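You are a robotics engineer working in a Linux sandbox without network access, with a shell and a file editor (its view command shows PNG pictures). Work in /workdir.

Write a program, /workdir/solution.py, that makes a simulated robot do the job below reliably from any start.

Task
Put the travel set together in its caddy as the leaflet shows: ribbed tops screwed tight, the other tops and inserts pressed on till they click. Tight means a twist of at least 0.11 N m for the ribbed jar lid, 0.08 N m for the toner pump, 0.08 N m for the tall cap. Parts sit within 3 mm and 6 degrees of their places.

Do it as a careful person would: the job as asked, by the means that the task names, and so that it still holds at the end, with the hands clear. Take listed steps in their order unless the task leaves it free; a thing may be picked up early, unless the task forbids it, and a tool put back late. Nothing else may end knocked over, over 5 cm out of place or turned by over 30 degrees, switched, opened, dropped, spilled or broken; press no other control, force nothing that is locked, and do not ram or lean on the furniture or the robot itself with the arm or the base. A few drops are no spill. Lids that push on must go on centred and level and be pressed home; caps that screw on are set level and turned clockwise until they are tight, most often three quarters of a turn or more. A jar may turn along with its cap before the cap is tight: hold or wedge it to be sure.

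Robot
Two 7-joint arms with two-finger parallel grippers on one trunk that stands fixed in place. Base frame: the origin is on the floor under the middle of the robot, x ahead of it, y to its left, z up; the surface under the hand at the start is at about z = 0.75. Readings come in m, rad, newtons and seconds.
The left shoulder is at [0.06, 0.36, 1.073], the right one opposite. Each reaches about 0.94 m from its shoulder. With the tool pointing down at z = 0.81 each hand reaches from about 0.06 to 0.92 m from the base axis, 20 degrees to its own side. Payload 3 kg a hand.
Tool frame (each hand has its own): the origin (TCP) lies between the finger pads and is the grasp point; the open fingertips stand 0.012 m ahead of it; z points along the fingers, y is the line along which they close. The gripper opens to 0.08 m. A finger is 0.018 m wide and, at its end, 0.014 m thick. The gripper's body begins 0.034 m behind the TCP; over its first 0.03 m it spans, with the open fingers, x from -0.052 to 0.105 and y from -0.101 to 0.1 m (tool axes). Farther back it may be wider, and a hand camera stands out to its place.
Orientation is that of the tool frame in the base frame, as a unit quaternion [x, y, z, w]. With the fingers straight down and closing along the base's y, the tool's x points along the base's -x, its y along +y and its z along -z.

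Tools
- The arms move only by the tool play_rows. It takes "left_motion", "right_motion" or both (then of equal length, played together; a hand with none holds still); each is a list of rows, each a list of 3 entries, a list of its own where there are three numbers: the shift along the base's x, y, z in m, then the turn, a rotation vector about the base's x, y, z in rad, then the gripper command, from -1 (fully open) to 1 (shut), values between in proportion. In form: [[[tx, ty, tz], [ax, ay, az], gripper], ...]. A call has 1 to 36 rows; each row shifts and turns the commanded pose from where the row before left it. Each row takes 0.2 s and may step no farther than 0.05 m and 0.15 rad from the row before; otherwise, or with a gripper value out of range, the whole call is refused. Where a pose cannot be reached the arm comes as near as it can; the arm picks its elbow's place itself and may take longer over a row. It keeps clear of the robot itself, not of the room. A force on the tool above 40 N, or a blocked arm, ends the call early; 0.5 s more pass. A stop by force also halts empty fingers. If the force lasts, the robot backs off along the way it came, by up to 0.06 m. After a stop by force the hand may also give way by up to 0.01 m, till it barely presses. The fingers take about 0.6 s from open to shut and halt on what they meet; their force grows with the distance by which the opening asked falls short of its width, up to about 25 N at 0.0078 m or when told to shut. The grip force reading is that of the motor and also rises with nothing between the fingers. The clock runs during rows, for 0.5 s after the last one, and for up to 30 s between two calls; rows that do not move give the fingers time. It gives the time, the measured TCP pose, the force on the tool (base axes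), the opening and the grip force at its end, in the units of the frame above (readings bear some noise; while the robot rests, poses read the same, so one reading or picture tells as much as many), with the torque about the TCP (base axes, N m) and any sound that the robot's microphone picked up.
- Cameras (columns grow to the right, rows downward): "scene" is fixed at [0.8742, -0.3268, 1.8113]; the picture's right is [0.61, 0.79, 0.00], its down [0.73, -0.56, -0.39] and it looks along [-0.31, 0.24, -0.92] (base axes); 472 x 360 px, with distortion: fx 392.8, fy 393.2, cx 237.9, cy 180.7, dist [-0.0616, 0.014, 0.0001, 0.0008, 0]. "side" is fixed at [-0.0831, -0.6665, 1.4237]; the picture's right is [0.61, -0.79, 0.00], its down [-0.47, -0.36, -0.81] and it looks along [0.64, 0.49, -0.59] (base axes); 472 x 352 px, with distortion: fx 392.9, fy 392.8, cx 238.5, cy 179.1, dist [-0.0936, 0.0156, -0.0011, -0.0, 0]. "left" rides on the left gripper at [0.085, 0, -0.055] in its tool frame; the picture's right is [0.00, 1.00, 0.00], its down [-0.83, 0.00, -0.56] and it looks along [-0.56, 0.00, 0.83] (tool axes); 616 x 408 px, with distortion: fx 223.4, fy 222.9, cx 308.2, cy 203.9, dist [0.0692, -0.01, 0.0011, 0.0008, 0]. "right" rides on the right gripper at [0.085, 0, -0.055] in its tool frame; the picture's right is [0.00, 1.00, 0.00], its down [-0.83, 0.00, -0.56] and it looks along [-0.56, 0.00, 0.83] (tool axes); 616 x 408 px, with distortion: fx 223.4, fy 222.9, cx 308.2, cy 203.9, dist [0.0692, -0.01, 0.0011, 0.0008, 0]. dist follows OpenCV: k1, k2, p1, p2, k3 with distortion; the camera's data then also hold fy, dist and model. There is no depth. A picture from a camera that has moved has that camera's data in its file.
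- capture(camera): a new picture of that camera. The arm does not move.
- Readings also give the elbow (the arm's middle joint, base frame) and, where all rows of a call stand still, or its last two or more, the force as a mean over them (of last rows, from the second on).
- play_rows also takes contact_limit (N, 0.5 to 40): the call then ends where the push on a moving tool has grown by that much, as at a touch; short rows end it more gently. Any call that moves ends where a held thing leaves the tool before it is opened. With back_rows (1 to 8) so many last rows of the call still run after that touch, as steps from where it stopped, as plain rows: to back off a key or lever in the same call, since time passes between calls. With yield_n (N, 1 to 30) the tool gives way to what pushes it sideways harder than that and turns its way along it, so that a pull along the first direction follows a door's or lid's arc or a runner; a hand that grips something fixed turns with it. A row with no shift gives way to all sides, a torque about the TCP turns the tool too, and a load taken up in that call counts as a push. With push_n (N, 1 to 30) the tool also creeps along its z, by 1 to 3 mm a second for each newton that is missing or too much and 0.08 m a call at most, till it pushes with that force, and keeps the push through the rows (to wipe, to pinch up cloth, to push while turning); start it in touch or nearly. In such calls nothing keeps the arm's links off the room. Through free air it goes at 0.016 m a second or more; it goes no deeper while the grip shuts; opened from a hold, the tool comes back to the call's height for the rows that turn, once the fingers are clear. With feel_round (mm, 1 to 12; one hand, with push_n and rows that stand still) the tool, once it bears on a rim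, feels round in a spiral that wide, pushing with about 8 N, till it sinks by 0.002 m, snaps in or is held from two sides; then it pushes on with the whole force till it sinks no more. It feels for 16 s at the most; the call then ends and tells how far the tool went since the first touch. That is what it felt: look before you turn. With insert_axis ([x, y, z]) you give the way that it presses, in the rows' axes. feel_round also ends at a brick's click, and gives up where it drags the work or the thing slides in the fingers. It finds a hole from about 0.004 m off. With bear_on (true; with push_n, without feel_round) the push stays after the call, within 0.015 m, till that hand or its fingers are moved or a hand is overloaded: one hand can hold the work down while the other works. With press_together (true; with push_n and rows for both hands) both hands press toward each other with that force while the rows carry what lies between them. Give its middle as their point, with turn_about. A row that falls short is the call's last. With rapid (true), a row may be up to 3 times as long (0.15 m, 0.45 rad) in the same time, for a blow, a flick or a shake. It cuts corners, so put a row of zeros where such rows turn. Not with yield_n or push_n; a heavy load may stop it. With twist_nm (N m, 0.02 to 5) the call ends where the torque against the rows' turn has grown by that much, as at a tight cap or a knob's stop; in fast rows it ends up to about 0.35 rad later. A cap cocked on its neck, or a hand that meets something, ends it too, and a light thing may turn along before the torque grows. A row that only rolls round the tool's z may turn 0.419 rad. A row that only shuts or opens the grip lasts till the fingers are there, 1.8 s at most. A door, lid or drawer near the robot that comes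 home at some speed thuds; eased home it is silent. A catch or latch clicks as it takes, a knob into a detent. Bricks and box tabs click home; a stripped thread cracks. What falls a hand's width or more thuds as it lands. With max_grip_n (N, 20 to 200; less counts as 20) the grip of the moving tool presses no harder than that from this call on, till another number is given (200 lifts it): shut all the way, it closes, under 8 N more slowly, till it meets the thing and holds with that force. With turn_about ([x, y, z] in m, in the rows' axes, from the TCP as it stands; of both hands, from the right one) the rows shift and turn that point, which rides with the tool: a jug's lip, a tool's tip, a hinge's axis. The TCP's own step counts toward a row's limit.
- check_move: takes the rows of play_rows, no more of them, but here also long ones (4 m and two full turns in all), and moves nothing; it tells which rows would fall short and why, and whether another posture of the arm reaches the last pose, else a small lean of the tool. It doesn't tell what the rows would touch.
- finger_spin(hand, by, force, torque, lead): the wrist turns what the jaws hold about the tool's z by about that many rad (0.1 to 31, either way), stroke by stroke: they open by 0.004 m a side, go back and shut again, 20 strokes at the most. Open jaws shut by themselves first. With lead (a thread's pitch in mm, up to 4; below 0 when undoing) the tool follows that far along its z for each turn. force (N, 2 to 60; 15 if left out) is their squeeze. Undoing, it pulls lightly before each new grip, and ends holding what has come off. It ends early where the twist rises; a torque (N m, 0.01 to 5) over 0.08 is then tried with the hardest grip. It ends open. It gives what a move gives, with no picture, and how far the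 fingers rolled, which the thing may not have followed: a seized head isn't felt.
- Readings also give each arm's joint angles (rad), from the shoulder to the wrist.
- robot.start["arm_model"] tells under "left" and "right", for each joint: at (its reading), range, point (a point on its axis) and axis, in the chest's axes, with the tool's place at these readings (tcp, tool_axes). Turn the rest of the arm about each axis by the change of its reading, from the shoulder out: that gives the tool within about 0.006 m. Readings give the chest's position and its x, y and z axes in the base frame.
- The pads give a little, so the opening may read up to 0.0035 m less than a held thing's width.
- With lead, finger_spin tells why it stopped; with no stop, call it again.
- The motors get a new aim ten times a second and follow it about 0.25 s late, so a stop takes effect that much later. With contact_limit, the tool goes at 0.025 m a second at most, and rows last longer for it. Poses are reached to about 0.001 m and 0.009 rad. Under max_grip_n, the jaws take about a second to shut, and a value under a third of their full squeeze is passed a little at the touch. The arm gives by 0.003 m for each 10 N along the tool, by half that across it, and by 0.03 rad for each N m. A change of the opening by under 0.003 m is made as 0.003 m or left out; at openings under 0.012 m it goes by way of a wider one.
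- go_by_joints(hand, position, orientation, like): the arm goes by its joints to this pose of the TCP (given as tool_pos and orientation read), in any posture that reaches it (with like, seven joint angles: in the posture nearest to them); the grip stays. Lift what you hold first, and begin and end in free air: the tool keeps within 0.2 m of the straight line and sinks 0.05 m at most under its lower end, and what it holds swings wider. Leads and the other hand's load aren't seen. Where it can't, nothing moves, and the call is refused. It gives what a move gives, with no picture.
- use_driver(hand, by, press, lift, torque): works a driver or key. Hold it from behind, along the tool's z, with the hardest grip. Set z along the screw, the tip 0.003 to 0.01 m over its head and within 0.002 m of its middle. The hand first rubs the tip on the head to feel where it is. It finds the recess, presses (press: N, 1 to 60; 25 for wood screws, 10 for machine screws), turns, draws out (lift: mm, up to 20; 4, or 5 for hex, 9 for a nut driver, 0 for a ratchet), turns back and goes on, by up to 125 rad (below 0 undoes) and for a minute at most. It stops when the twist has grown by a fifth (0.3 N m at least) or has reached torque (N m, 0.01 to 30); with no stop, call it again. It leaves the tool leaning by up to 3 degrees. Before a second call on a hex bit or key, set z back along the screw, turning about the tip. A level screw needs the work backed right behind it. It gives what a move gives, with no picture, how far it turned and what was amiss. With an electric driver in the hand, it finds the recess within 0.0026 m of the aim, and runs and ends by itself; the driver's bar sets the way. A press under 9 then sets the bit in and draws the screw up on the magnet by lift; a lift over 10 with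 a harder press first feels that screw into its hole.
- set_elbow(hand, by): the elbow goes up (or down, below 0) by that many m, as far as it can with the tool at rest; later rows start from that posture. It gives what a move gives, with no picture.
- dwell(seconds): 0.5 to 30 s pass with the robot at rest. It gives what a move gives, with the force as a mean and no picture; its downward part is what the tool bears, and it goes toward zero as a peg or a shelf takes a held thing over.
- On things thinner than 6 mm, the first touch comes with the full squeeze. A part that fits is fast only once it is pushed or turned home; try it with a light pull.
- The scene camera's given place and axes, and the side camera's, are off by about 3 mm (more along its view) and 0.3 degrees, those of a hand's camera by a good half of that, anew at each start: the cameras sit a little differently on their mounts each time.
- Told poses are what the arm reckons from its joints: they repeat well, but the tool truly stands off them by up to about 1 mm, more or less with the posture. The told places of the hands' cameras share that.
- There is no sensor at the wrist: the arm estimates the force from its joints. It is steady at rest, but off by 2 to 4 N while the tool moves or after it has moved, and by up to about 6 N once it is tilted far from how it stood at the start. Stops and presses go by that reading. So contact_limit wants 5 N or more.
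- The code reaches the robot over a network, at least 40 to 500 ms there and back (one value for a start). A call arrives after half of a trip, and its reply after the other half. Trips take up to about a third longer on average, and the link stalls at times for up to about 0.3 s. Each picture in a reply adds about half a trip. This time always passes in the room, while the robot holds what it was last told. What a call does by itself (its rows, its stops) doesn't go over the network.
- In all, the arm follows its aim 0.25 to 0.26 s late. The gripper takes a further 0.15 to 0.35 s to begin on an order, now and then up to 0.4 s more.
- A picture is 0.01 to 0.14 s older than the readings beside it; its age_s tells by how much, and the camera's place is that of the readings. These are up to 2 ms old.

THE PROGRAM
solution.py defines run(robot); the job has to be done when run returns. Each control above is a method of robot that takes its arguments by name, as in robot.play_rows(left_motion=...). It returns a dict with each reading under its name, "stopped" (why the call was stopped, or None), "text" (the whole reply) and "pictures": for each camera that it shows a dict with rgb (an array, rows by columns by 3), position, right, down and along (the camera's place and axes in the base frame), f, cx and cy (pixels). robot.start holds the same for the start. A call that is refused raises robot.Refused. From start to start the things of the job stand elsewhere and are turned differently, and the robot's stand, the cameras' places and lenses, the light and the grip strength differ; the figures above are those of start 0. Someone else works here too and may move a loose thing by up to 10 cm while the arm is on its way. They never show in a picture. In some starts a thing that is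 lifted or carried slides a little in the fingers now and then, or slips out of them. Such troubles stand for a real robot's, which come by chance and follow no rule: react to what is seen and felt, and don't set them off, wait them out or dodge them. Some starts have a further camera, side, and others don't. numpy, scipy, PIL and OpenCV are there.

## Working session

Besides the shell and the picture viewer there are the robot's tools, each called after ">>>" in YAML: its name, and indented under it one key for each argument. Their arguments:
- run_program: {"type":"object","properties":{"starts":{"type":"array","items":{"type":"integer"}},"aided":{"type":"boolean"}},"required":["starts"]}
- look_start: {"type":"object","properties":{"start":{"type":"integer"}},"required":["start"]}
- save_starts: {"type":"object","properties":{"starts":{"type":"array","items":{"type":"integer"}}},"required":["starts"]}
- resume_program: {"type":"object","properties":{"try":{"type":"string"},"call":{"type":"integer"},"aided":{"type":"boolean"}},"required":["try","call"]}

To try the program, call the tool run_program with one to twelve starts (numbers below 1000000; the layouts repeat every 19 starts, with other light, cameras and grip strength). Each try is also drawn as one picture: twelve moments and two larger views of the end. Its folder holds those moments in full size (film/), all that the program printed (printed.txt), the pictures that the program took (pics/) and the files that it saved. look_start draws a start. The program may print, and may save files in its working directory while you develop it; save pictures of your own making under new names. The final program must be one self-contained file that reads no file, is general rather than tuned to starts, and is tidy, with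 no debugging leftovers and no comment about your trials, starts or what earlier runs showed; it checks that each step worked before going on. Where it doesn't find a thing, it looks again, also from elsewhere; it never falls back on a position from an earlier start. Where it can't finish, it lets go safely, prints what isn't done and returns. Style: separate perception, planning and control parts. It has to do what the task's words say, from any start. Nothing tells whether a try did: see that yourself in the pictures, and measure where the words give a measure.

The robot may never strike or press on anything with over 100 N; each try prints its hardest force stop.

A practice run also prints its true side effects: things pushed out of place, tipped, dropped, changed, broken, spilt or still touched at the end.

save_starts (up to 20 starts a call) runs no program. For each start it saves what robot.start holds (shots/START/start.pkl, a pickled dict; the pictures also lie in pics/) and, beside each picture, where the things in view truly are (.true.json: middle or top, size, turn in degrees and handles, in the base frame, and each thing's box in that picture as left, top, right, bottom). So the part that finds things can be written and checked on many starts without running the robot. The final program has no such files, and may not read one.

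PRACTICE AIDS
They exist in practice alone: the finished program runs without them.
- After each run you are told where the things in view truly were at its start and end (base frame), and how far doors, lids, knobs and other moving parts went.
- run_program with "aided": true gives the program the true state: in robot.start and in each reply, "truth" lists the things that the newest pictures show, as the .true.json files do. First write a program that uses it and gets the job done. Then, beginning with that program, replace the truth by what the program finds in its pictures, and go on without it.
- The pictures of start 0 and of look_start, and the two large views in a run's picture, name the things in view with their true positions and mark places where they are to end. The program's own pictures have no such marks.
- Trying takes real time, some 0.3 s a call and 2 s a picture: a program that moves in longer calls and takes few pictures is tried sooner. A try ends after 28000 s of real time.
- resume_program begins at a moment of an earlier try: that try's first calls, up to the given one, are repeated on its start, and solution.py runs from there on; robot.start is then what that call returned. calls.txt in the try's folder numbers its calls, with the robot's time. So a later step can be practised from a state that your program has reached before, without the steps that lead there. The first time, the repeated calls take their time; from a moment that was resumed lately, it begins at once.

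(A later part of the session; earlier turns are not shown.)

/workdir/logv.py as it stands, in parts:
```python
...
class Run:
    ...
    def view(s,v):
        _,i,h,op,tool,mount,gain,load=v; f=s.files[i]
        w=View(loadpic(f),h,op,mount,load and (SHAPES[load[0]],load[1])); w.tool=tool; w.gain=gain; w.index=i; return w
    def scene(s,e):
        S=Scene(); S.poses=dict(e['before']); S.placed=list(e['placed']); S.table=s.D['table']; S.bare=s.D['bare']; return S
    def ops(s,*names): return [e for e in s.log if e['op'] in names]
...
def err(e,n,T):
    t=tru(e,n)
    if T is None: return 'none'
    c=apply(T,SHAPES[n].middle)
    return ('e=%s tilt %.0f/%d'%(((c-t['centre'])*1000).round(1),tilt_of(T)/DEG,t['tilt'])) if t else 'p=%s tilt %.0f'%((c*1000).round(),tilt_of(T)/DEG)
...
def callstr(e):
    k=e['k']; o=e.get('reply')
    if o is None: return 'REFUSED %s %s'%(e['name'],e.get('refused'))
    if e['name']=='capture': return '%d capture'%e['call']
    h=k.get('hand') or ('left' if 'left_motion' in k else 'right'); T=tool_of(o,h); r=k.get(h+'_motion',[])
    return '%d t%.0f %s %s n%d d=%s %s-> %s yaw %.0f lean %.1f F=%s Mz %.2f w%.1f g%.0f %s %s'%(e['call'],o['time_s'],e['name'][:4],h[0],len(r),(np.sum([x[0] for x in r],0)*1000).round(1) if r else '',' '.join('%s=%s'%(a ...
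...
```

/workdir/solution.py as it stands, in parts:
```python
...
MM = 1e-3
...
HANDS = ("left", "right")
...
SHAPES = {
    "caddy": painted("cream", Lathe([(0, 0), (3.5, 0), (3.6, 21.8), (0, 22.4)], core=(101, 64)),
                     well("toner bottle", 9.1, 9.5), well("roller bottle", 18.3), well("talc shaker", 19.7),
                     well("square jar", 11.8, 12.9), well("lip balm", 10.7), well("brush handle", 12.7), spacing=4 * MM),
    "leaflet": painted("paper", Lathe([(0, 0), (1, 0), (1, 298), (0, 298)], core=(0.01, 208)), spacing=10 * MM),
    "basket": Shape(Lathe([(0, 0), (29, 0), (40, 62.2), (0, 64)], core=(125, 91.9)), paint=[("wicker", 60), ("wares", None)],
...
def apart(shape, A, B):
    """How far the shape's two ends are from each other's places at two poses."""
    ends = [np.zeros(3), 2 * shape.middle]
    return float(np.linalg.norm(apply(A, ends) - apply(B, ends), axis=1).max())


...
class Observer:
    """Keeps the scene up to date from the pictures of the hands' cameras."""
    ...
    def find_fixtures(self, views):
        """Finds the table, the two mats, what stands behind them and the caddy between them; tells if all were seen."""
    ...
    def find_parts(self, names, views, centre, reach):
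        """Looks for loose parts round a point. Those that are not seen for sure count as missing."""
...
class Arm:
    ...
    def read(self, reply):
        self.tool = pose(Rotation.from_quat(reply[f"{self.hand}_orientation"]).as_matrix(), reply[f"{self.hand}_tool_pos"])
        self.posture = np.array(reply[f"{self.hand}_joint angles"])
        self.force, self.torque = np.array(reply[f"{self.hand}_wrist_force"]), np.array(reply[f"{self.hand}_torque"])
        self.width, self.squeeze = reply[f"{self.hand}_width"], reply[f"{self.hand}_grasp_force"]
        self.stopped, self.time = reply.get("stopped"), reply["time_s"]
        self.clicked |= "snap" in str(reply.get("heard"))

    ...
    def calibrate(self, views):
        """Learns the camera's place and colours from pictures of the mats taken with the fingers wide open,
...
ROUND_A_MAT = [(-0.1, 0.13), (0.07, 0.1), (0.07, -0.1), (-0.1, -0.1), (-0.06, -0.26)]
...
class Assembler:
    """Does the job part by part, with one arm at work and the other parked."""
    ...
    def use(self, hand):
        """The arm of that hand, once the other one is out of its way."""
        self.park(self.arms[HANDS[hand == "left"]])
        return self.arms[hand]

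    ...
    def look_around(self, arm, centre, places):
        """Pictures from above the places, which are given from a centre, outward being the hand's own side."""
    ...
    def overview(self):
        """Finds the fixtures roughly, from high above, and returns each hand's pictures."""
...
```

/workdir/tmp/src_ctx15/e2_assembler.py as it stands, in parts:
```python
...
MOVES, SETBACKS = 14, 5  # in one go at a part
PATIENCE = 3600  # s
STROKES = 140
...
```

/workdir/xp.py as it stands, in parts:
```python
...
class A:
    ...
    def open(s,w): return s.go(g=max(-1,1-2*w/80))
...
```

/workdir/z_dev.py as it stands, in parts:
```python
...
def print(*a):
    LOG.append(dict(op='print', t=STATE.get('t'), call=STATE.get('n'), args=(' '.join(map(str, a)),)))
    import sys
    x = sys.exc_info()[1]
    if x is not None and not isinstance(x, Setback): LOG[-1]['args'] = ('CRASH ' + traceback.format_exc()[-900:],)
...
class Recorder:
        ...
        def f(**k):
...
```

```bash
cd /workdir; python logv.py 42_16 0 140 | cut -c1-210 | head -50
```

```text
6 t952 find_fixtures [] True (0s)
6 t952 survey [] True (54s)
12 t967 find_fixtures [] True (0s)
33 t1006 find_fixtures [] True (0s)
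33 t1006 find_parts ball holder e=[-81.3 299.6 -65.4] tilt 0/8 | toner pump e=[ 0.2 -0.7  0.3] tilt 90/89 | pump button e=[-0.2 -0.7  0.6] tilt 0/0 | narrow cover e=[-0.5 -0.4  0.6] tilt 0/0
33 t1006 find_parts talc cap p=[ 643. -360.  766.] tilt 0 | roller ball e=[-0.4 -0.9 -0.2] tilt 0/0 | tall cap e=[-0.4 -0.2 -1.7] tilt 17/13
33 t1006 next_move ball holder -> ball holder left lean 0 w26 seat cpu 0
33 t1006 pick []  ERR Surprise('the ball holder has been moved') (29s)
38 t1036 confirm ball holder False: e=[-81.3 299.6 -65.4] tilt 0/8 -> none
38 t1036 print Setback: the ball holder has been moved.
38 t1036 search ['ball holder']  (9s)
44 t1045 find_parts ball holder e=[-86.9 100.3 -67.6] tilt 25/8
44 t1045 next_move ball holder -> ball holder right lean 25 w26 seat cpu 0
44 t1045 pick []  ERR Surprise('the ball holder has been moved') (17s)
49 t1062 confirm ball holder False: e=[-86.9 100.3 -67.6] tilt 25/8 -> none
49 t1062 print Setback: the ball holder has been moved.
49 t1062 search ['ball holder']  (17s)
56 t1079 find_parts ball holder e=[ 0.1 -0.8  0.5] tilt 8/8
56 t1079 next_move ball holder -> ball holder left lean 8 w26 seat cpu 0
60 t1089 confirm ball holder True: e=[ 0.1 -0.8  0.5] tilt 8/8 -> e=[ 0.3 -0.8  0.7] tilt 8/8
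63 t1097 insert ['left', 'seat']  ERR Setback('the place for the ball holder is not to be seen') (55s)
63 t1097 find_socket ['left', 'seat']  ERR Setback('the place for the ball holder is not to be seen') (55s)
67 t1100 grip_seen ball holder d=[0. 0. 0.] rot 0.0
67 t1100 follow_socket ball holder False 
73 t1110 find_caddy [] True (0s)
77 t1115 grip_seen ball holder d=[0. 0. 0.] rot 0.0
77 t1115 follow_socket ball holder False caddy [0.  0.4 0.4] e=[ -0.9 -40.7  -0. ] ti roller bottle [0.  0.4 0.4] e=[-69.9 -38.7   1.1] ti
83 t1124 find_caddy [] True (0s)
87 t1129 grip_seen ball holder d=[0. 0. 0.] rot 0.0
87 t1129 follow_socket ball holder False caddy [-0.4 -0.3  0.1] e=[ 0.1 -1.6 -0.3] tilt  roller bottle [-0.4 -0.3  0.2] e=[-68.8   0.4   0.8] ti
93 t1138 find_caddy [] True (0s)
97 t1143 grip_seen ball holder d=[0. 0. 0.] rot 0.0
97 t1143 follow_socket ball holder False caddy [-0.1  0.2  0. ] e=[ 0.2 -1.2 -0.4] tilt  roller bottle [-0.1  0.2  0. ] e=[-68.8   0.8   0.7] ti
103 t1152 find_caddy [] True (0s)
103 t1152 print Setback: the place for the ball holder is not to be seen.
103 t1152 put_aside ['left']  (15s)
103 t1152 set_down ['left', 'floor']  (15s)
105 t1157 grip_seen ball holder d=[0. 0. 0.] rot 0.0
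110 t1166 search ['roller bottle']  (79s)
117 t1184 find_parts roller bottle none
127 t1203 find_parts roller bottle none
140 t1227 find_parts roller bottle none
```

View /workdir/runs/042_start16/film.png

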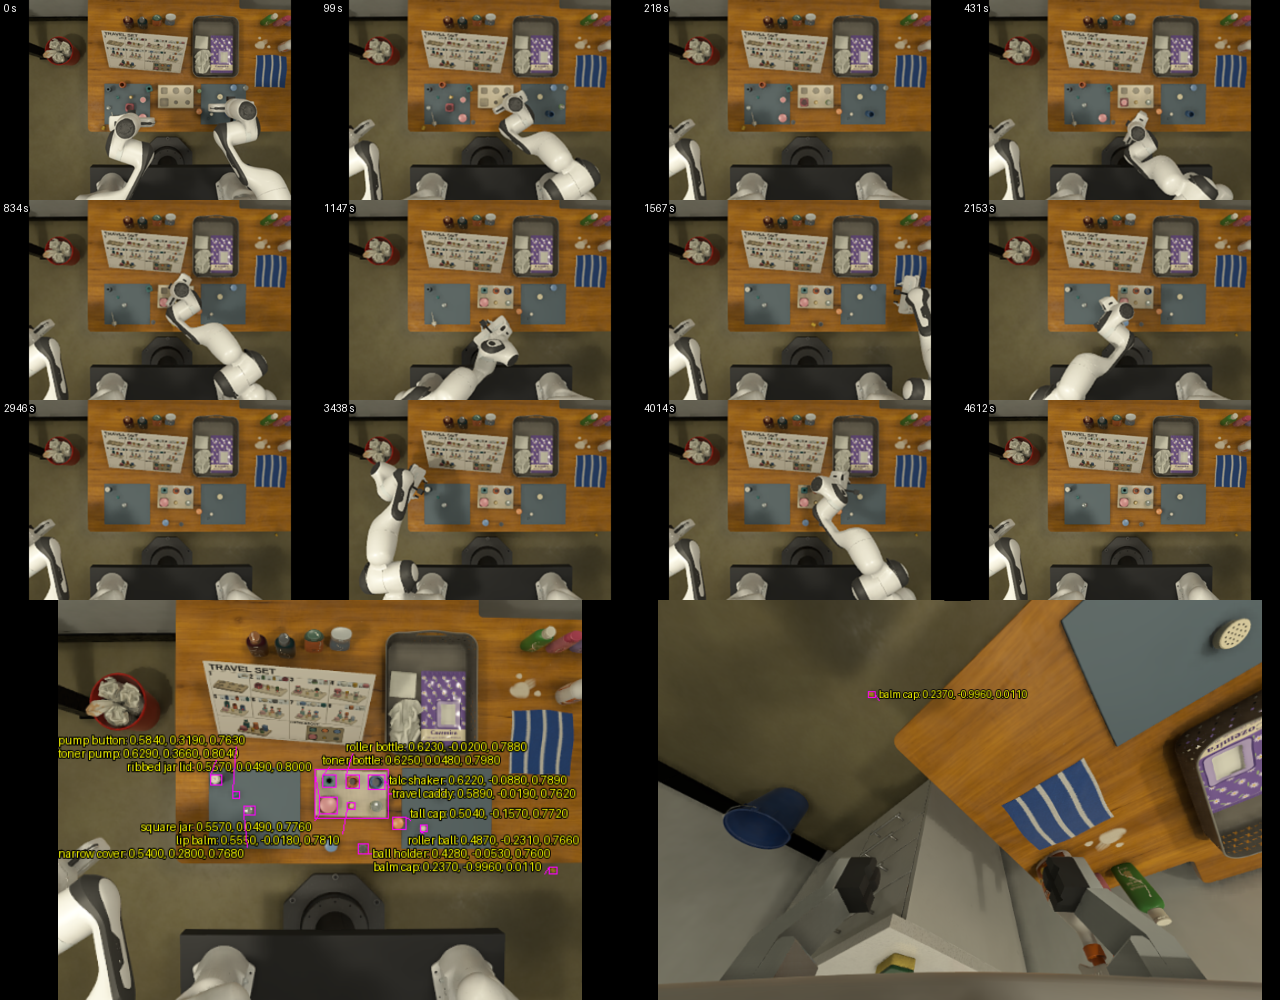

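```bash
cd /workdir; python logv.py 42_16 140 1600 | grep -n -i "balm\|force\|CRASH" | cut -c1-170 | head -40
cat > mkseed.py <<'EOF'
"""python mkseed.py RUN CALL: dev build that takes over the logged scene at the search that starts at that call"""
from logv import *
import base64, subprocess
R=Run(sys.argv[1]); c=int(sys.argv[2]); s=[x for x in R.ops('search') if x['call']==c][0]; f=[x for x in R.ops('find_parts') if x['call']>c][0]
state=dict(poses={k:v.tolist() for k,v in s['before'].items()},placed=s['placed'],missing={s['args'][0]:list(map(float,f['args'][2]))})
src=''.join(open(p).read() for p in sorted(glob.glob('src/*.py'))+['z_dev.py'])
open('solution.py','w').write(src+'''
SEED = %r
_survey = Assembler.survey
def _seeded(self):
    if self.scene.placed: return _survey(self)
    views = self.overview()
    for hand in HANDS:
        views[hand] += self.look_around(self.use(hand), self.scene.poses[f"{hand} mat"][:3, 3], ROUND_A_MAT)
        self.arms[hand].calibrate(views[hand])
    self.observer.find_fixtures(views["left"] + views["right"])
    self.scene.poses = {k: np.array(v) for k, v in SEED['poses'].items()}
    self.scene.placed, self.scene.missing = SEED['placed'], {k: np.array(v) for k, v in SEED['missing'].items()}
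    return True
Assembler.survey = _seeded
'''%state)
EOF
python mkseed.py 41_16 438
```

```text
272:1490 t4565 follow_socket lip balm False caddy [ 1.6 -0.5  0.1] e=[ 1.3 -1.3 -0.8] tilt  lip balm [ 1.6 -0.5  0.1] e=[68.3 -2.2 -0.5] tilt 
273:1494 t4574 follow_socket lip balm False caddy [-0.6  0.7  0.4] e=[ 0.7 -0.6 -0.5] tilt  lip balm [-0.6  0.7  0.4] e=[67.7 -1.5 -0.2] tilt 
275:1504 t4588 follow_socket lip balm False 
279:1515 t4612 print Not done: brush handle with the wide cover, lip balm with the balm cap, talc shaker with the sifter, roller bottle, toner bottle, ball holder, toner 
```

```bash
cd /workdir; python - <<'EOF'
from logv import *
for r in ('41_16','42_16'):
    R=Run(r); last=None
    for e in R.log:
        if e['op']=='call' and e.get('reply') and e['reply'].get('truth'):
            t=[x for x in e['reply']['truth'] if x['name']=='balm cap']
            if t:
                c=np.array(t[0]['centre'])
                if last is None or np.linalg.norm(c-last)>0.02: print(r,e['call'],c.round(3)); last=c
        if e['op']=='call' and e.get('reply') and r=='42_16' and e['reply'].get('stopped') and 'force' in e['reply']['stopped']: print(callstr(e))
EOF
```

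```text
41_16 1 [0.41 0.4  0.76]
41_16 158 [0.41 0.4  0.78]
41_16 159 [0.52 0.46 1.14]
41_16 160 [0.45 0.33 0.86]
41_16 161 [0.45 0.26 1.13]
41_16 162 [0.39 0.23 0.76]
41_16 184 [0.39 0.23 0.78]
41_16 185 [ 0.42 -0.01  0.79]
41_16 187 [ 0.42 -0.01  0.77]
41_16 202 [ 0.42 -0.01  0.94]
41_16 203 [ 0.42 -0.07  0.93]
41_16 204 [ 0.42 -0.06  0.79]
41_16 206 [ 0.42 -0.06  0.77]
41_16 222 [0.59 0.03 0.85]
41_16 224 [ 0.56 -0.02  0.84]
41_16 226 [ 0.56 -0.02  0.82]
41_16 228 [ 0.56 -0.02  0.8 ]
42_16 1 [ 0.42 -0.01  0.76]
107 t1162 play l n6 d=[ 0.1  0.2 -8.9] conta=7-> [427.3 -51.4 772.6] yaw -60 lean 0.4 F=[1 1 2] Mz 0.23 w25.5 g27 stopped in row 6 (left hand): the force  
42_16 463 [ 0.36 -0.02  0.72]
42_16 464 [ 0.04 -0.72  0.03]
42_16 465 [ 0.16 -0.91  0.01]
42_16 466 [ 0.23 -0.99  0.01]
1513 t4604 play r n7 d=[ 14.4  94.9 -27.9] -> [604.4   2.1 845.1] yaw 136 lean 40.6 F=[ 2 -4  0] Mz 0.21 w80.1 g0 stopped in row 7 (right hand): the force 
```

```bash
cd /workdir; cat src/*.py > solution.py; cp solution.py tmp/final_B.py; python logv.py 42_16 140 1600 | grep "print\|find_parts\|search" | cut -c1-130 | awk 'NR%4==0' | head -30
```

```text
171 t1298 search ['roller bottle']  (92s)
272 t1519 print Setback: the place for the toner pump is not to be seen.
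311 t1604 find_parts toner bottle none
349 t1722 find_parts roller bottle none | toner bottle none
385 t1813 find_parts toner bottle none
465 t1960 search ['talc shaker with the sifter']  (93s)
527 t2108 find_parts roller bottle none | toner bottle none | ball holder e=[111.8 332.4   5.8] tilt 0/0
544 t2178 find_parts roller bottle none | toner bottle none | talc shaker with the sifter none
578 t2286 find_parts toner bottle none | talc shaker with the sifter none
612 t2377 find_parts talc shaker with the sifter none
646 t2454 find_parts talc shaker with the sifter none
690 t2560 search ['roller bottle']  (137s)
724 t2697 search ['toner bottle']  (91s)
758 t2788 search ['talc shaker with the sifter']  (81s)
793 t2870 search ['roller bottle']  (66s)
851 t2987 find_parts roller bottle none | toner bottle none | ball holder e=[111.9 332.3   5.8] tilt 0/0
868 t3054 find_parts roller bottle none | toner bottle none
900 t3135 find_parts toner bottle none
936 t3211 find_parts toner bottle none
977 t3302 search ['roller bottle']  (111s)
1011 t3413 search ['toner bottle']  (72s)
1045 t3485 search ['talc shaker with the sifter']  (82s)
1105 t3624 find_parts roller bottle none | toner bottle none | ball holder e=[111.7 331.2   5.6] tilt 0/0
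1124 t3688 find_parts roller bottle none | toner bottle none | talc shaker with the sifter none
1156 t3780 find_parts toner bottle none | talc shaker with the sifter none
1192 t3864 find_parts talc shaker with the sifter none
1224 t3936 find_parts roller bottle none
1265 t4020 search ['roller bottle']  (102s)
1301 t4122 search ['toner bottle']  (73s)
1333 t4196 search ['toner bottle']  (77s)
```

```bash
cd /workdir; cat > t_surv.py <<'EOF'
from logv import *
for r in sys.argv[1:]:
    R=Run(r); bad=[]
    for e in R.ops('find_parts')[:2]:
        S=R.scene(e); O=Observer(S); O.find_parts(e['args'][0],[R.view(v) for v in e['args'][1]],*e['args'][2:4])
        for n in e['args'][0]:
            a,b=e['after'].get(n),S.poses.get(n)
            if (a is None)!=(b is None) or (a is not None and apart(SHAPES[n],a,b)>2*MM and n!='roller ball'): bad.append('%s: %s -> %s'%(n,err(e,n,a),err(e,n,b)))
    print(r,bad,flush=True)
EOF
(timeout 200 python t_surv.py 41_3 41_16 41_11 41_0 38_58 38_59 38_60 38_62 38_63 38_65 > tmp/s1 2>&1 &  timeout 200 python t_surv.py 41_8 41_5 41_14 41_18 38_67 38_74 38_75 38_80 38_88 35_70 > tmp/s2 2>&1; wait); cat tmp/s1 tmp/s2 | cut -c1-260
sed -i 's/^PATIENCE = 3600/PATIENCE = 3000/' src/e2_assembler.py; cat src/*.py > solution.py; cp solution.py tmp/final_B.py; python -m pyflakes solution.py 2>&1 | head -5
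```

```text
41_3 ['wide cover: p=[ 397. -544.  767.] tilt 14 -> p=[ 397. -544.  761.] tilt 14']
41_16 []
41_11 []
41_0 []
38_58 []
38_59 []
38_60 []
38_62 []
38_63 ['wide cover: p=[ 398. -447.  767.] tilt 14 -> p=[ 398. -447.  765.] tilt 14']
38_65 ['brush handle: e=[ 0.5  0.1 -7.9] tilt 180/0 -> e=[0.5 0.2 0.4] tilt 0/0']
41_8 []
41_5 []
41_14 []
41_18 []
38_67 []
38_74 ['wide cover: p=[ 402. -414.  769.] tilt 0 -> p=[ 404. -414.  769.] tilt 13', 'sifter: p=[ 385. -158.  763.] tilt 26 -> p=[ 384. -157.  762.] tilt 4']
38_75 []
38_80 []
38_88 []
35_70 []
python3.13: No module named pyflakes
```

>>> run_program:
  starts: [200,201,202,203,204,205,206,207,208,209,210,211]

```text
start 200: the program ran to its end; ended at 1019 s after 503 calls; force stops 0; side effects: none; picture: runs/043_start200/film.png
truly, at the start (base frame, m): travel caddy middle [0.551, -0.071, 0.762], turned -89.0 degrees; square jar middle [0.5, 0.123, 0.776], turned -90.0 degrees; cream refill middle [0.427, 0.213, 0.779], turned -135.0 degrees; toner bottle middle [0.594, 0.086, 0.798], turned 96.0 degrees; lip balm middle [0.529, 0.061, 0.775], turned 39.0 degrees; roller bottle middle [0.58, 0.181, 0.788], turned 33.0 degrees; roller ball middle [0.499, -0.316, 0.766], turned 137.0 degrees; talc shaker middle [0.555, -0.223, 0.789], turned 96.0 degrees; brush handle middle [0.57, -0.404, 0.783], turned -124.0 degrees; ribbed jar lid middle [0.404, 0.115, 0.767], turned -96.0 degrees; toner pump middle [0.616, 0.243, 0.763], turned -174.0 degrees; pump button middle [0.434, 0.275, 0.763], turned 158.0 degrees; narrow cover middle [0.533, 0.311, 0.768], turned 177.0 degrees; balm cap middle [0.414, 0.311, 0.767], turned -86.0 degrees; ball holder middle [0.521, 0.225,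 0.766], turned -134.0 degrees; tall cap middle [0.394, -0.201, 0.768], turned -62.0 degrees
truly, at the end (base frame, m): travel caddy middle [0.552, -0.072, 0.762], turned -90.0 degrees; square jar middle [0.518, -0.004, 0.776], turned -180.0 degrees; cream refill middle [0.517, -0.005, 0.783], turned 177.0 degrees; toner bottle middle [0.586, -0.005, 0.798], turned 90.0 degrees; lip balm middle [0.519, -0.072, 0.781], turned 23.0 degrees; roller bottle middle [0.587, -0.072, 0.788], turned -122.0 degrees; roller ball middle [0.586, -0.072, 0.833], turned 76.0 degrees; talc shaker middle [0.587, -0.141, 0.789], turned 113.0 degrees; brush handle middle [0.519, -0.141, 0.783], turned -78.0 degrees; ribbed jar lid middle [0.518, -0.004, 0.8], turned 156.0 degrees; toner pump middle [0.586, -0.005, 0.815], turned -34.0 degrees; pump button middle [0.586, -0.005, 0.857], turned 99.0 degrees; narrow cover middle [0.586, -0.005, 0.857], turned 160.0 degrees; balm cap middle [0.519, -0.072, 0.8], turned -75.0 degrees; ball holder middle [0.587, -0.072, 0.823], turned 112.0 degrees; tall cap middle [0.587, -0.072, 0.831], turned 112.0 degrees
The travel set is complete.

start 201: the program ran to its end; ended at 1052 s after 544 calls; force stops 0; side effects: none; picture: runs/043_start201/film.png
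truly, at the start (base frame, m): travel caddy middle [0.582, -0.078, 0.762], turned -90.0 degrees; square jar middle [0.535, 0.075, 0.776], turned -62.0 degrees; cream refill middle [0.634, 0.096, 0.779], turned 65.0 degrees; toner bottle middle [0.483, 0.245, 0.798], turned 11.0 degrees; lip balm middle [0.562, 0.161, 0.781], turned 163.0 degrees; roller bottle middle [0.657, 0.185, 0.788], turned -125.0 degrees; roller ball middle [0.625, -0.344, 0.766], turned -118.0 degrees; talc shaker middle [0.645, -0.275, 0.789], turned -117.0 degrees; brush handle middle [0.572, -0.199, 0.775], turned -44.0 degrees; ribbed jar lid middle [0.465, 0.123, 0.767], turned -90.0 degrees; toner pump middle [0.641, 0.343, 0.769], turned 79.0 degrees; pump button middle [0.585, 0.196, 0.763], turned 178.0 degrees; narrow cover middle [0.562, 0.313, 0.768], turned 128.0 degrees; balm cap middle [0.508, 0.371, 0.76], turned -176.0 degrees; ball holder middle [0.566, 0.254, 0.766], turned 170.0 degrees; tall cap middle [0.446, -0.329, 0.774], turned -87.0 degrees
truly, at the end (base frame, m): travel caddy middle [0.583, -0.079, 0.762], turned -91.0 degrees; square jar middle [0.55, -0.011, 0.776], turned -90.0 degrees; cream refill middle [0.549, -0.011, 0.783], turned 38.0 degrees; toner bottle middle [0.618, -0.012, 0.798], turned -3.0 degrees; lip balm middle [0.549, -0.078, 0.781], turned 110.0 degrees; roller bottle middle [0.617, -0.079, 0.788], turned 81.0 degrees; roller ball middle [0.617, -0.079, 0.833], turned -173.0 degrees; talc shaker middle [0.616, -0.147, 0.789], turned -96.0 degrees; brush handle middle [0.548, -0.146, 0.783], turned -125.0 degrees; ribbed jar lid middle [0.55, -0.011, 0.8], turned 170.0 degrees; toner pump middle [0.618, -0.012, 0.815], turned -164.0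 degrees; pump button middle [0.618, -0.012, 0.857], turned 180.0 degrees; narrow cover middle [0.618, -0.012, 0.857], turned 59.0 degrees; balm cap middle [0.549, -0.078, 0.8], turned -21.0 degrees; ball holder middle [0.617, -0.079, 0.823], turned 26.0 degrees; tall cap middle [0.617, -0.079, 0.831], turned 130.0 degrees
The travel set is complete.

start 202: the program ran to its end; ended at 1160 s after 564 calls; force stops 0; side effects: none; picture: runs/043_start202/film.png
truly, at the start (base frame, m): travel caddy middle [0.63, 0.067, 0.762], turned 169.0 degrees; square jar middle [0.621, 0.205, 0.776], turned -70.0 degrees; cream refill middle [0.548, 0.315, 0.779], turned -154.0 degrees; toner bottle middle [0.712, 0.193, 0.798], turned -22.0 degrees; lip balm middle [0.664, 0.377, 0.781], turned -146.0 degrees; roller bottle middle [0.741, 0.318, 0.778], turned 60.0 degrees; roller ball middle [0.63, -0.308, 0.766], turned 160.0 degrees; talc shaker middle [0.49, -0.302, 0.789], turned 162.0 degrees; brush handle middle [0.635, -0.216, 0.783], turned -162.0 degrees; ribbed jar lid middle [0.494, 0.211, 0.767], turned -148.0 degrees; toner pump middle [0.716, 0.412, 0.763], turned -150.0 degrees; pump button middle [0.623, 0.265, 0.763], turned -153.0 degrees; narrow cover middle [0.491, 0.433, 0.768], turned -51.0 degrees; balm cap middle [0.658, 0.448, 0.767], turned -142.0 degrees; ball holder middle [0.635, 0.318, 0.766], turned -64.0 degrees; tall cap middle [0.566, -0.1, 0.768], turned -1.0 degrees
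truly, at the end (base frame, m): travel caddy middle [0.631, 0.067, 0.762], turned 169.0 degrees; square jar middle [0.705, 0.087, 0.776], turned -12.0 degrees; cream refill middle [0.705, 0.087, 0.783], turned -146.0 degrees; toner bottle middle [0.691, 0.02, 0.798], turned -11.0 degrees; lip balm middle [0.638, 0.1, 0.781], turned 164.0 degrees; roller bottle middle [0.624, 0.033, 0.788], turned 124.0 degrees; roller ball middle [0.624, 0.033, 0.833], turned 47.0 degrees; talc shaker middle [0.558, 0.046, 0.789], turned -175.0 degrees; brush handle middle [0.572, 0.113, 0.783], turned -149.0 degrees; ribbed jar lid middle [0.705, 0.087, 0.8], turned 149.0 degrees; toner pump middle [0.691, 0.02, 0.815], turned -2.0 degrees; pump button middle [0.691, 0.02, 0.857], turned 158.0 degrees; narrow cover middle [0.691, 0.02, 0.857], turned -46.0 degrees; balm cap middle [0.638, 0.1, 0.8], turned 126.0 degrees; ball holder middle [0.624, 0.033, 0.823], turned 121.0 degrees; tall cap middle [0.624, 0.033, 0.831], turned 114.0 degrees
The travel set is complete.

start 203: the program ran to its end; ended at 1121 s after 648 calls; force stops 0; side effects: none; picture: runs/043_start203/film.png
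truly, at the start (base frame, m): travel caddy middle [0.359, -0.069, 0.762], turned -92.0 degrees; square jar middle [0.367, 0.14, 0.776], turned -173.0 degrees; cream refill middle [0.321, 0.213, 0.779], turned 71.0 degrees; toner bottle middle [0.428, 0.121, 0.798], turned -91.0 degrees; lip balm middle [0.249, 0.166, 0.781], turned 170.0 degrees; roller bottle middle [0.406, 0.263, 0.788], turned -169.0 degrees; roller ball middle [0.251, -0.239, 0.766], turned 48.0 degrees; talc shaker middle [0.417, -0.309, 0.789], turned 142.0 degrees; brush handle middle [0.459, -0.185, 0.762], turned -177.0 degrees; ribbed jar lid middle [0.263, 0.094, 0.767], turned 52.0 degrees; toner pump middle [0.463, 0.299, 0.763], turned -152.0 degrees; pump button middle [0.299, 0.279, 0.763], turned 123.0 degrees; narrow cover middle [0.26, 0.3, 0.768], turned -92.0 degrees; balm cap middle [0.355, 0.309, 0.767], turned -113.0 degrees; ball holder middle [0.449, 0.193, 0.766], turned -104.0 degrees; tall cap middle [0.282, -0.375, 0.774], turned 28.0 degrees
truly, at the end (base frame, m): travel caddy middle [0.358, -0.07, 0.762], turned -93.0 degrees; square jar middle [0.327, -0.001, 0.776], turned 88.0 degrees; cream refill middle [0.327, 0.0, 0.783], turned 65.0 degrees; toner bottle middle [0.395, -0.004, 0.798], turned -92.0 degrees; lip balm middle [0.324, -0.068, 0.781], turned 167.0 degrees; roller bottle middle [0.392, -0.071, 0.788], turned -98.0 degrees; roller ball middle [0.392, -0.071, 0.833], turned -162.0 degrees; talc shaker middle [0.389, -0.14, 0.789], turned 153.0 degrees; brush handle middle [0.321, -0.136, 0.783], turned -25.0 degrees; ribbed jar lid middle [0.327, -0.001, 0.8], turned -62.0 degrees; toner pump middle [0.395, -0.004, 0.815], turned 174.0 degrees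; pump button middle [0.395, -0.004, 0.857], turned 142.0 degrees; narrow cover middle [0.395, -0.004, 0.857], turned -96.0 degrees; balm cap middle [0.324, -0.068, 0.8], turned -58.0 degrees; tall cap middle [0.392, -0.071, 0.831], turned 53.0 degrees; talc sifter middle [0.389, -0.14, 0.824], turned 67.0 degrees
Setback: the cream refill has been moved.
Setback: the left hand did not get through.
The travel set is complete.

start 204: the program ran to its end; ended at 1080 s after 515 calls; force stops 0; side effects: none; picture: runs/043_start204/film.png
truly, at the start (base frame, m): travel caddy middle [0.596, -0.121, 0.762], turned -89.0 degrees; square jar middle [0.558, 0.211, 0.776], turned -58.0 degrees; cream refill middle [0.473, 0.154, 0.779], turned 52.0 degrees; toner bottle middle [0.543, 0.101, 0.798], turned -137.0 degrees; lip balm middle [0.629, 0.204, 0.781], turned 178.0 degrees; roller bottle middle [0.613, 0.13, 0.788], turned 154.0 degrees; roller ball middle [0.647, -0.259, 0.76], turned -171.0 degrees; talc shaker middle [0.464, -0.425, 0.789], turned -101.0 degrees; brush handle middle [0.653, -0.415, 0.783], turned 54.0 degrees; ribbed jar lid middle [0.461, 0.087, 0.767], turned -94.0 degrees; toner pump middle [0.423, 0.214, 0.769], turned -127.0 degrees; pump button middle [0.456, 0.024, 0.757], turned 142.0 degrees; narrow cover middle [0.446, 0.301, 0.768], turned 63.0 degrees; balm cap middle [0.583, 0.288, 0.767], turned 130.0 degrees; ball holder middle [0.63, 0.022, 0.763], turned 125.0 degrees; tall cap middle [0.441, -0.34, 0.774], turned 80.0 degrees
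truly, at the end (base frame, m): travel caddy middle [0.597, -0.121, 0.762], turned -89.0 degrees; square jar middle [0.562, -0.054, 0.776], turned -89.0 degrees; cream refill middle [0.562, -0.054, 0.783], turned 31.0 degrees; toner bottle middle [0.629, -0.053, 0.798], turned -178.0 degrees; lip balm middle [0.562, -0.121, 0.781], turned 114.0 degrees; roller bottle middle [0.631, -0.12, 0.788], turned 30.0 degrees; roller ball middle [0.631, -0.12, 0.833], turned 129.0 degrees; talc shaker middle [0.632, -0.188, 0.789], turned -109.0 degrees; brush handle middle [0.565, -0.19, 0.783], turned 92.0 degrees; ribbed jar lid middle [0.562, -0.054, 0.8], turned 157.0 degrees; toner pump middle [0.629, -0.053, 0.815], turned -153.0 degrees; pump button middle [0.629, -0.053, 0.857], turned 124.0 degrees; narrow cover middle [0.629, -0.053, 0.857], turned 72.0 degrees; balm cap middle [0.562, -0.121, 0.8], turned 177.0 degrees; ball holder middle [0.631, -0.12, 0.823], turned 4.0 degrees; tall cap middle [0.631, -0.12, 0.831], turned -78.0 degrees
The travel set is complete.

start 205: the program ran to its end; ended at 1065 s after 531 calls; force stops 0; side effects: none; picture: runs/043_start205/film.png
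truly, at the start (base frame, m): travel caddy middle [0.644, -0.154, 0.762], turned 170.0 degrees; square jar middle [0.539, 0.154, 0.776], turned 87.0 degrees; cream refill middle [0.552, 0.085, 0.779], turned 46.0 degrees; toner bottle middle [0.618, 0.139, 0.798], turned 127.0 degrees; lip balm middle [0.735, 0.231, 0.781], turned -85.0 degrees; roller bottle middle [0.725, 0.064, 0.788], turned 14.0 degrees; roller ball middle [0.581, -0.445, 0.766], turned 122.0 degrees; talc shaker middle [0.724, -0.379, 0.789], turned -118.0 degrees; brush handle middle [0.595, -0.323, 0.783], turned 150.0 degrees; ribbed jar lid middle [0.555, 0.013, 0.765], turned -79.0 degrees; toner pump middle [0.633, 0.273, 0.769], turned -161.0 degrees; pump button middle [0.698, 0.211, 0.763], turned 80.0 degrees; narrow cover middle [0.571, 0.311, 0.766], turned 51.0 degrees; balm cap middle [0.574, 0.246, 0.767], turned -52.0 degrees; ball holder middle [0.701, 0.01, 0.76], turned -88.0 degrees; tall cap middle [0.536, -0.443, 0.774], turned 2.0 degrees
truly, at the end (base frame, m): travel caddy middle [0.646, -0.153, 0.762], turned 170.0 degrees; square jar middle [0.719, -0.132, 0.776], turned 82.0 degrees; cream refill middle [0.719, -0.133, 0.783], turned 18.0 degrees; toner bottle middle [0.707, -0.199, 0.798], turned 79.0 degrees; lip balm middle [0.653, -0.12, 0.781], turned -85.0 degrees; roller bottle middle [0.641, -0.186, 0.788], turned -55.0 degrees; roller ball middle [0.641, -0.186, 0.833], turned 57.0 degrees; talc shaker middle [0.574, -0.175, 0.789], turned -97.0 degrees; brush handle middle [0.585, -0.108, 0.783], turned -167.0 degrees; ribbed jar lid middle [0.719, -0.132, 0.8], turned 157.0 degrees; toner pump middle [0.707, -0.199, 0.815], turned -60.0 degrees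; pump button middle [0.707, -0.199, 0.857], turned 42.0 degrees; narrow cover middle [0.707, -0.199, 0.857], turned -39.0 degrees; balm cap middle [0.653, -0.12, 0.8], turned -118.0 degrees; ball holder middle [0.641, -0.186, 0.823], turned 116.0 degrees; tall cap middle [0.641, -0.186, 0.831], turned 165.0 degrees
The travel set is complete.

start 206: the program ran to its end; ended at 1121 s after 503 calls; force stops 0; side effects: none; picture: runs/043_start206/film.png
truly, at the start (base frame, m): travel caddy middle [0.59, -0.02, 0.762], turned -90.0 degrees; square jar middle [0.526, 0.248, 0.776], turned 179.0 degrees; cream refill middle [0.571, 0.17, 0.779], turned 108.0 degrees; toner bottle middle [0.634, 0.134, 0.798], turned 107.0 degrees; lip balm middle [0.586, 0.24, 0.781], turned -115.0 degrees; roller bottle middle [0.656, 0.287, 0.788], turned -170.0 degrees; roller ball middle [0.487, -0.231, 0.766], turned 20.0 degrees; talc shaker middle [0.49, -0.332, 0.789], turned 86.0 degrees; brush handle middle [0.622, -0.154, 0.777], turned 102.0 degrees; ribbed jar lid middle [0.465, 0.173, 0.767], turned -90.0 degrees; toner pump middle [0.455, 0.345, 0.769], turned -72.0 degrees; pump button middle [0.584, 0.319, 0.763], turned -11.0 degrees; narrow cover middle [0.524, 0.372, 0.768], turned 154.0 degrees; balm cap middle [0.405, 0.404, 0.76], turned 68.0 degrees; ball holder middle [0.439, 0.112, 0.76], turned 163.0 degrees; tall cap middle [0.504, -0.157, 0.772], turned 110.0 degrees
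truly, at the end (base frame, m): travel caddy middle [0.592, -0.02, 0.762], turned -91.0 degrees; square jar middle [0.559, 0.048, 0.776], turned 179.0 degrees; cream refill middle [0.559, 0.049, 0.783], turned 88.0 degrees; toner bottle middle [0.627, 0.047, 0.798], turned 90.0 degrees; lip balm middle [0.558, -0.02, 0.781], turned -146.0 degrees; roller bottle middle [0.626, -0.021, 0.788], turned 24.0 degrees; roller ball middle [0.626, -0.021, 0.833], turned -114.0 degrees; talc shaker middle [0.624, -0.088, 0.789], turned 76.0 degrees; brush handle middle [0.557, -0.087, 0.783], turned 118.0 degrees; ribbed jar lid middle [0.559, 0.048, 0.8], turned 178.0 degrees; toner pump middle [0.627, 0.047, 0.815], turned -150.0 degrees; pump button middle [0.627, 0.047, 0.857], turned -56.0 degrees; narrow cover middle [0.627, 0.047, 0.857], turned 92.0 degrees; balm cap middle [0.558, -0.02, 0.8], turned 34.0 degrees; ball holder middle [0.626, -0.021, 0.823], turned 32.0 degrees; tall cap middle [0.626, -0.021, 0.831], turned -88.0 degrees
The travel set is complete.

start 207: the program ran to its end; ended at 1096 s after 543 calls; force stops 0; side effects: none; picture: runs/043_start207/film.png
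truly, at the start (base frame, m): travel caddy middle [0.491, -0.014, 0.762], turned 156.0 degrees; square jar middle [0.62, 0.191, 0.776], turned 65.0 degrees; cream refill middle [0.547, 0.172, 0.779], turned 151.0 degrees; toner bottle middle [0.477, 0.245, 0.798], turned -136.0 degrees; lip balm middle [0.549, 0.09, 0.76], turned 0.0 degrees; roller bottle middle [0.584, 0.308, 0.788], turned -14.0 degrees; roller ball middle [0.396, -0.315, 0.766], turned -35.0 degrees; talc shaker middle [0.549, -0.327, 0.789], turned 102.0 degrees; brush handle middle [0.464, -0.218, 0.783], turned -155.0 degrees; ribbed jar lid middle [0.415, 0.173, 0.767], turned -90.0 degrees; toner pump middle [0.47, 0.354, 0.769], turned -91.0 degrees; pump button middle [0.389, 0.293, 0.763], turned 43.0 degrees; narrow cover middle [0.366, 0.401, 0.765], turned -2.0 degrees; balm cap middle [0.496, 0.418, 0.76], turned 178.0 degrees; ball holder middle [0.554, 0.233, 0.766], turned -99.0 degrees; tall cap middle [0.53, -0.21, 0.774], turned -54.0 degrees
truly, at the end (base frame, m): travel caddy middle [0.491, -0.014, 0.762], turned 154.0 degrees; square jar middle [0.567, -0.013, 0.776], turned 64.0 degrees; cream refill middle [0.567, -0.013, 0.783], turned 109.0 degrees; toner bottle middle [0.539, -0.074, 0.798], turned 154.0 degrees; lip balm middle [0.507, 0.017, 0.781], turned 137.0 degrees; roller bottle middle [0.476, -0.044, 0.788], turned -168.0 degrees; roller ball middle [0.476, -0.044, 0.833], turned -86.0 degrees; talc shaker middle [0.416, -0.014, 0.789], turned 170.0 degrees; brush handle middle [0.445, 0.047, 0.783], turned -148.0 degrees; ribbed jar lid middle [0.567, -0.013, 0.8], turned 141.0 degrees; toner pump middle [0.539, -0.074, 0.815], turned -28.0 degrees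; pump button middle [0.539, -0.074, 0.857], turned -20.0 degrees; narrow cover middle [0.539, -0.074, 0.857], turned -109.0 degrees; balm cap middle [0.507, 0.017, 0.8], turned 42.0 degrees; ball holder middle [0.476, -0.044, 0.823], turned 75.0 degrees; tall cap middle [0.476, -0.044, 0.831], turned 79.0 degrees
The travel set is complete.

start 208: the program ran to its end; ended at 1024 s after 491 calls; force stops 0; side effects: none; picture: runs/043_start208/film.png
truly, at the start (base frame, m): travel caddy middle [0.579, -0.084, 0.762], turned -91.0 degrees; square jar middle [0.55, 0.123, 0.776], turned -90.0 degrees; cream refill middle [0.46, 0.195, 0.779], turned -90.0 degrees; toner bottle middle [0.512, 0.216, 0.798], turned -91.0 degrees; lip balm middle [0.608, 0.104, 0.781], turned 43.0 degrees; roller bottle middle [0.593, 0.253, 0.788], turned -161.0 degrees; roller ball middle [0.596, -0.233, 0.766], turned -131.0 degrees; talc shaker middle [0.656, -0.242, 0.789], turned 84.0 degrees; brush handle middle [0.52, -0.358, 0.783], turned -98.0 degrees; ribbed jar lid middle [0.475, 0.076, 0.767], turned 173.0 degrees; toner pump middle [0.604, 0.305, 0.769], turned -159.0 degrees; pump button middle [0.5, 0.261, 0.763], turned 54.0 degrees; narrow cover middle [0.498, 0.314, 0.768], turned -53.0 degrees; balm cap middle [0.414, 0.164, 0.764], turned 171.0 degrees; ball holder middle [0.653, 0.215, 0.766], turned 70.0 degrees; tall cap middle [0.489, -0.297, 0.774], turned 165.0 degrees
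truly, at the end (base frame, m): travel caddy middle [0.579, -0.083, 0.762], turned -93.0 degrees; square jar middle [0.548, -0.014, 0.776], turned -93.0 degrees; cream refill middle [0.549, -0.013, 0.783], turned -137.0 degrees; toner bottle middle [0.616, -0.018, 0.798], turned -93.0 degrees; lip balm middle [0.544, -0.081, 0.781], turned 11.0 degrees; roller bottle middle [0.613, -0.085, 0.788], turned 65.0 degrees; roller ball middle [0.613, -0.085, 0.833], turned 160.0 degrees; talc shaker middle [0.609, -0.152, 0.789], turned 95.0 degrees; brush handle middle [0.542, -0.149, 0.783], turned -67.0 degrees; ribbed jar lid middle [0.548, -0.014, 0.8], turned 76.0 degrees; toner pump middle [0.616, -0.018, 0.815], turned -91.0 degrees; pump button middle [0.616, -0.018, 0.857], turned 3.0 degrees; narrow cover middle [0.616, -0.018, 0.857], turned -30.0 degrees; balm cap middle [0.544, -0.081, 0.8], turned 133.0 degrees; ball holder middle [0.613, -0.085, 0.823], turned -77.0 degrees; tall cap middle [0.613, -0.085, 0.831], turned -56.0 degrees
The travel set is complete.

start 209: the program ran to its end; ended at 1109 s after 558 calls; force stops 0; side effects: none; picture: runs/043_start209/film.png
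truly, at the start (base frame, m): travel caddy middle [0.58, -0.167, 0.762], turned -92.0 degrees; square jar middle [0.566, -0.008, 0.776], turned -147.0 degrees; cream refill middle [0.573, 0.151, 0.779], turned 156.0 degrees; toner bottle middle [0.656, -0.01, 0.798], turned 145.0 degrees; lip balm middle [0.586, 0.09, 0.781], turned -67.0 degrees; roller bottle middle [0.461, 0.131, 0.788], turned -28.0 degrees; roller ball middle [0.608, -0.314, 0.766], turned -21.0 degrees; talc shaker middle [0.531, -0.339, 0.789], turned 40.0 degrees; brush handle middle [0.602, -0.412, 0.783], turned 142.0 degrees; ribbed jar lid middle [0.436, 0.009, 0.767], turned -159.0 degrees; toner pump middle [0.505, 0.216, 0.769], turned 147.0 degrees; pump button middle [0.439, 0.189, 0.763], turned 26.0 degrees; narrow cover middle [0.701, 0.3, 0.762], turned -89.0 degrees; balm cap middle [0.549, 0.272, 0.76], turned 1.0 degrees; ball holder middle [0.474, 0.074, 0.766], turned 3.0 degrees; tall cap middle [0.457, -0.315, 0.772], turned -173.0 degrees
truly, at the end (base frame, m): travel caddy middle [0.582, -0.166, 0.762], turned -93.0 degrees; square jar middle [0.551, -0.096, 0.776], turned -92.0 degrees; cream refill middle [0.551, -0.096, 0.783], turned 125.0 degrees; toner bottle middle [0.62, -0.1, 0.798], turned 177.0 degrees; lip balm middle [0.548, -0.163, 0.781], turned -70.0 degrees; roller bottle middle [0.616, -0.168, 0.788], turned 134.0 degrees; talc shaker middle [0.612, -0.235, 0.789], turned 35.0 degrees; brush handle middle [0.545, -0.232, 0.783], turned 175.0 degrees; ribbed jar lid middle [0.551, -0.096, 0.8], turned 88.0 degrees; toner pump middle [0.62, -0.1, 0.815], turned 13.0 degrees; pump button middle [0.62, -0.1, 0.857], turned -6.0 degrees; narrow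 cover middle [0.62, -0.1, 0.857], turned -150.0 degrees; balm cap middle [0.548, -0.163, 0.8], turned -138.0 degrees; ball holder middle [0.616, -0.168, 0.823], turned -166.0 degrees; tall cap middle [0.616, -0.168, 0.831], turned -41.0 degrees; talc sifter middle [0.612, -0.235, 0.824], turned 49.0 degrees
Setback: the sifter slipped out of the fingers.
The travel set is complete.

start 210: the program ran to its end; ended at 959 s after 510 calls; force stops 0; side effects: none; picture: runs/043_start210/film.png
truly, at the start (base frame, m): travel caddy middle [0.501, -0.047, 0.762], turned 22.0 degrees; square jar middle [0.483, 0.141, 0.776], turned 77.0 degrees; cream refill middle [0.472, 0.224, 0.779], turned 63.0 degrees; toner bottle middle [0.586, 0.091, 0.798], turned 170.0 degrees; lip balm middle [0.547, 0.257, 0.781], turned -90.0 degrees; roller bottle middle [0.583, 0.2, 0.788], turned -90.0 degrees; roller ball middle [0.558, -0.379, 0.766], turned -8.0 degrees; talc shaker middle [0.467, -0.221, 0.789], turned 56.0 degrees; brush handle middle [0.471, -0.4, 0.783], turned 49.0 degrees; ribbed jar lid middle [0.415, 0.123, 0.767], turned -90.0 degrees; toner pump middle [0.649, 0.242, 0.763], turned -5.0 degrees; pump button middle [0.397, 0.244, 0.763], turned -65.0 degrees; narrow cover middle [0.441, 0.311, 0.768], turned 35.0 degrees; balm cap middle [0.382, 0.308, 0.767], turned -80.0 degrees; ball holder middle [0.531, 0.206, 0.766], turned -36.0 degrees; tall cap middle [0.573, -0.312, 0.774], turned 7.0 degrees
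truly, at the end (base frame, m): travel caddy middle [0.503, -0.048, 0.762], turned 20.0 degrees; square jar middle [0.451, -0.103, 0.776], turned 22.0 degrees; cream refill middle [0.451, -0.103, 0.783], turned 59.0 degrees; toner bottle middle [0.427, -0.039, 0.798], turned 108.0 degrees; lip balm middle [0.515, -0.08, 0.781], turned -168.0 degrees; roller bottle middle [0.49, -0.016, 0.788], turned 90.0 degrees; roller ball middle [0.49, -0.016, 0.833], turned -104.0 degrees; talc shaker middle [0.555, 0.007, 0.789], turned 66.0 degrees; brush handle middle [0.579, -0.056, 0.783], turned 117.0 degrees; ribbed jar lid middle [0.451, -0.103, 0.8], turned 144.0 degrees; toner pump middle [0.427, -0.039, 0.815], turned 69.0 degrees; pump button middle [0.427, -0.039, 0.857], turned -116.0 degrees; narrow cover middle [0.427, -0.039, 0.857], turned -28.0 degrees; balm cap middle [0.515, -0.08, 0.8], turned -172.0 degrees; ball holder middle [0.49, -0.016, 0.823], turned 132.0 degrees; tall cap middle [0.49, -0.016, 0.831], turned -169.0 degrees
The travel set is complete.

start 211: the program ran to its end; ended at 952 s after 504 calls; force stops 0; side effects: none; picture: runs/043_start211/film.png
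truly, at the start (base frame, m): travel caddy middle [0.557, -0.102, 0.762], turned -93.0 degrees; square jar middle [0.514, 0.055, 0.776], turned -175.0 degrees; cream refill middle [0.389, 0.123, 0.779], turned -168.0 degrees; toner bottle middle [0.602, 0.198, 0.798], turned 93.0 degrees; lip balm middle [0.576, 0.09, 0.781], turned -180.0 degrees; roller bottle middle [0.543, 0.182, 0.788], turned 123.0 degrees; roller ball middle [0.479, -0.325, 0.766], turned -46.0 degrees; talc shaker middle [0.599, -0.318, 0.789], turned 16.0 degrees; brush handle middle [0.397, -0.435, 0.783], turned 161.0 degrees; ribbed jar lid middle [0.411, 0.03, 0.767], turned -155.0 degrees; toner pump middle [0.524, 0.292, 0.769], turned -59.0 degrees; pump button middle [0.438, 0.214, 0.763], turned 90.0 degrees; narrow cover middle [0.443, 0.269, 0.768], turned -59.0 degrees; balm cap middle [0.386, 0.281, 0.767], turned 30.0 degrees; ball holder middle [0.434, 0.172, 0.766], turned -23.0 degrees; tall cap middle [0.47, -0.382, 0.774], turned 142.0 degrees
truly, at the end (base frame, m): travel caddy middle [0.556, -0.103, 0.762], turned -94.0 degrees; square jar middle [0.527, -0.032, 0.776], turned 175.0 degrees; cream refill middle [0.527, -0.032, 0.783], turned 165.0 degrees; toner bottle middle [0.595, -0.038, 0.798], turned 84.0 degrees; lip balm middle [0.522, -0.1, 0.781], turned 177.0 degrees; roller bottle middle [0.59, -0.106, 0.788], turned -4.0 degrees; roller ball middle [0.591, -0.105, 0.833], turned -173.0 degrees; talc shaker middle [0.585, -0.174, 0.789], turned 24.0 degrees; brush handle middle [0.517, -0.168, 0.783], turned -143.0 degrees; ribbed jar lid middle [0.527, -0.032, 0.8], turned 151.0 degrees; toner pump middle [0.595, -0.038, 0.815], turned 19.0 degrees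; pump button middle [0.595, -0.038, 0.857], turned 71.0 degrees; narrow cover middle [0.595, -0.038, 0.857], turned -65.0 degrees; balm cap middle [0.522, -0.1, 0.8], turned 18.0 degrees; ball holder middle [0.59, -0.106, 0.823], turned -162.0 degrees; tall cap middle [0.59, -0.106, 0.831], turned -18.0 degrees
The travel set is complete.
```

```bash
cd /workdir; cat raw.py | head -40; ls runs/043_start209; ls runs/043_start209/film; tail -5 runs/043_start209/calls.txt | cut -c1-200
```

```text
"""helpers for runs without log.pkl.  python raw.py RUN x,y,z half lo hi [n=..] : crops round a point"""
from logv import *
def rawviews(r,lo=1,hi=9999):
    out=[]
    for f in sorted(glob.glob(rundir(r)+'/pics/*.png'),key=lambda f:int(f.split('/')[-1].split('_')[0])):
        n,h=f.split('/')[-1][:-4].split('_'); n=int(n)
        if lo<=n<=hi and h in HANDS:
            v=View(loadpic(f),h,0.08); v.index=n; out.append(v)
    return out
if __name__=='__main__':
    opt=dict(a.split('=') for a in sys.argv if '=' in a)
    P=np.array(eval(sys.argv[2]))/1000; ims=[]; size=int(opt.get('s',200))
    for v in rawviews(sys.argv[1],int(sys.argv[4]),int(sys.argv[5])):
        if v.framed(v.project(P)) and np.linalg.norm(P-v.eye)<float(opt.get('d',0.35)):
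            im=np.ascontiguousarray(crop(v,P,float(sys.argv[3])/1000,size)[...,::-1]); im=cv2.resize(im,(size,size)); cv2.putText(im,str(v.index)+v.hand[0],(3,14),0,0.5,(0,255,255),2); ims.append(im)
    print(len(ims)); ims=ims[::int(opt.get('e',1))][:int(opt.get('m',24))]
    n=int(opt.get('n',6)); ims+=[0*ims[0]]*(-len(ims)%n)
    cv2.imwrite('tmp/a.png',np.vstack([np.hstack(ims[i:i+n]) for i in range(0,len(ims),n)]))
calls.txt
film
film.png
pics
printed.txt
solution.py
00_0s.png
01_40s.png
02_90s.png
03_136s.png
04_195s.png
05_274s.png
06_348s.png
07_492s.png
08_673s.png
09_875s.png
10_972s.png
11_1109s.png
554 1098.7 s play_rows
555 1098.9 s capture
556 1101.6 s play_rows
557 1101.8 s capture
558 1108.8 s play_rows
```

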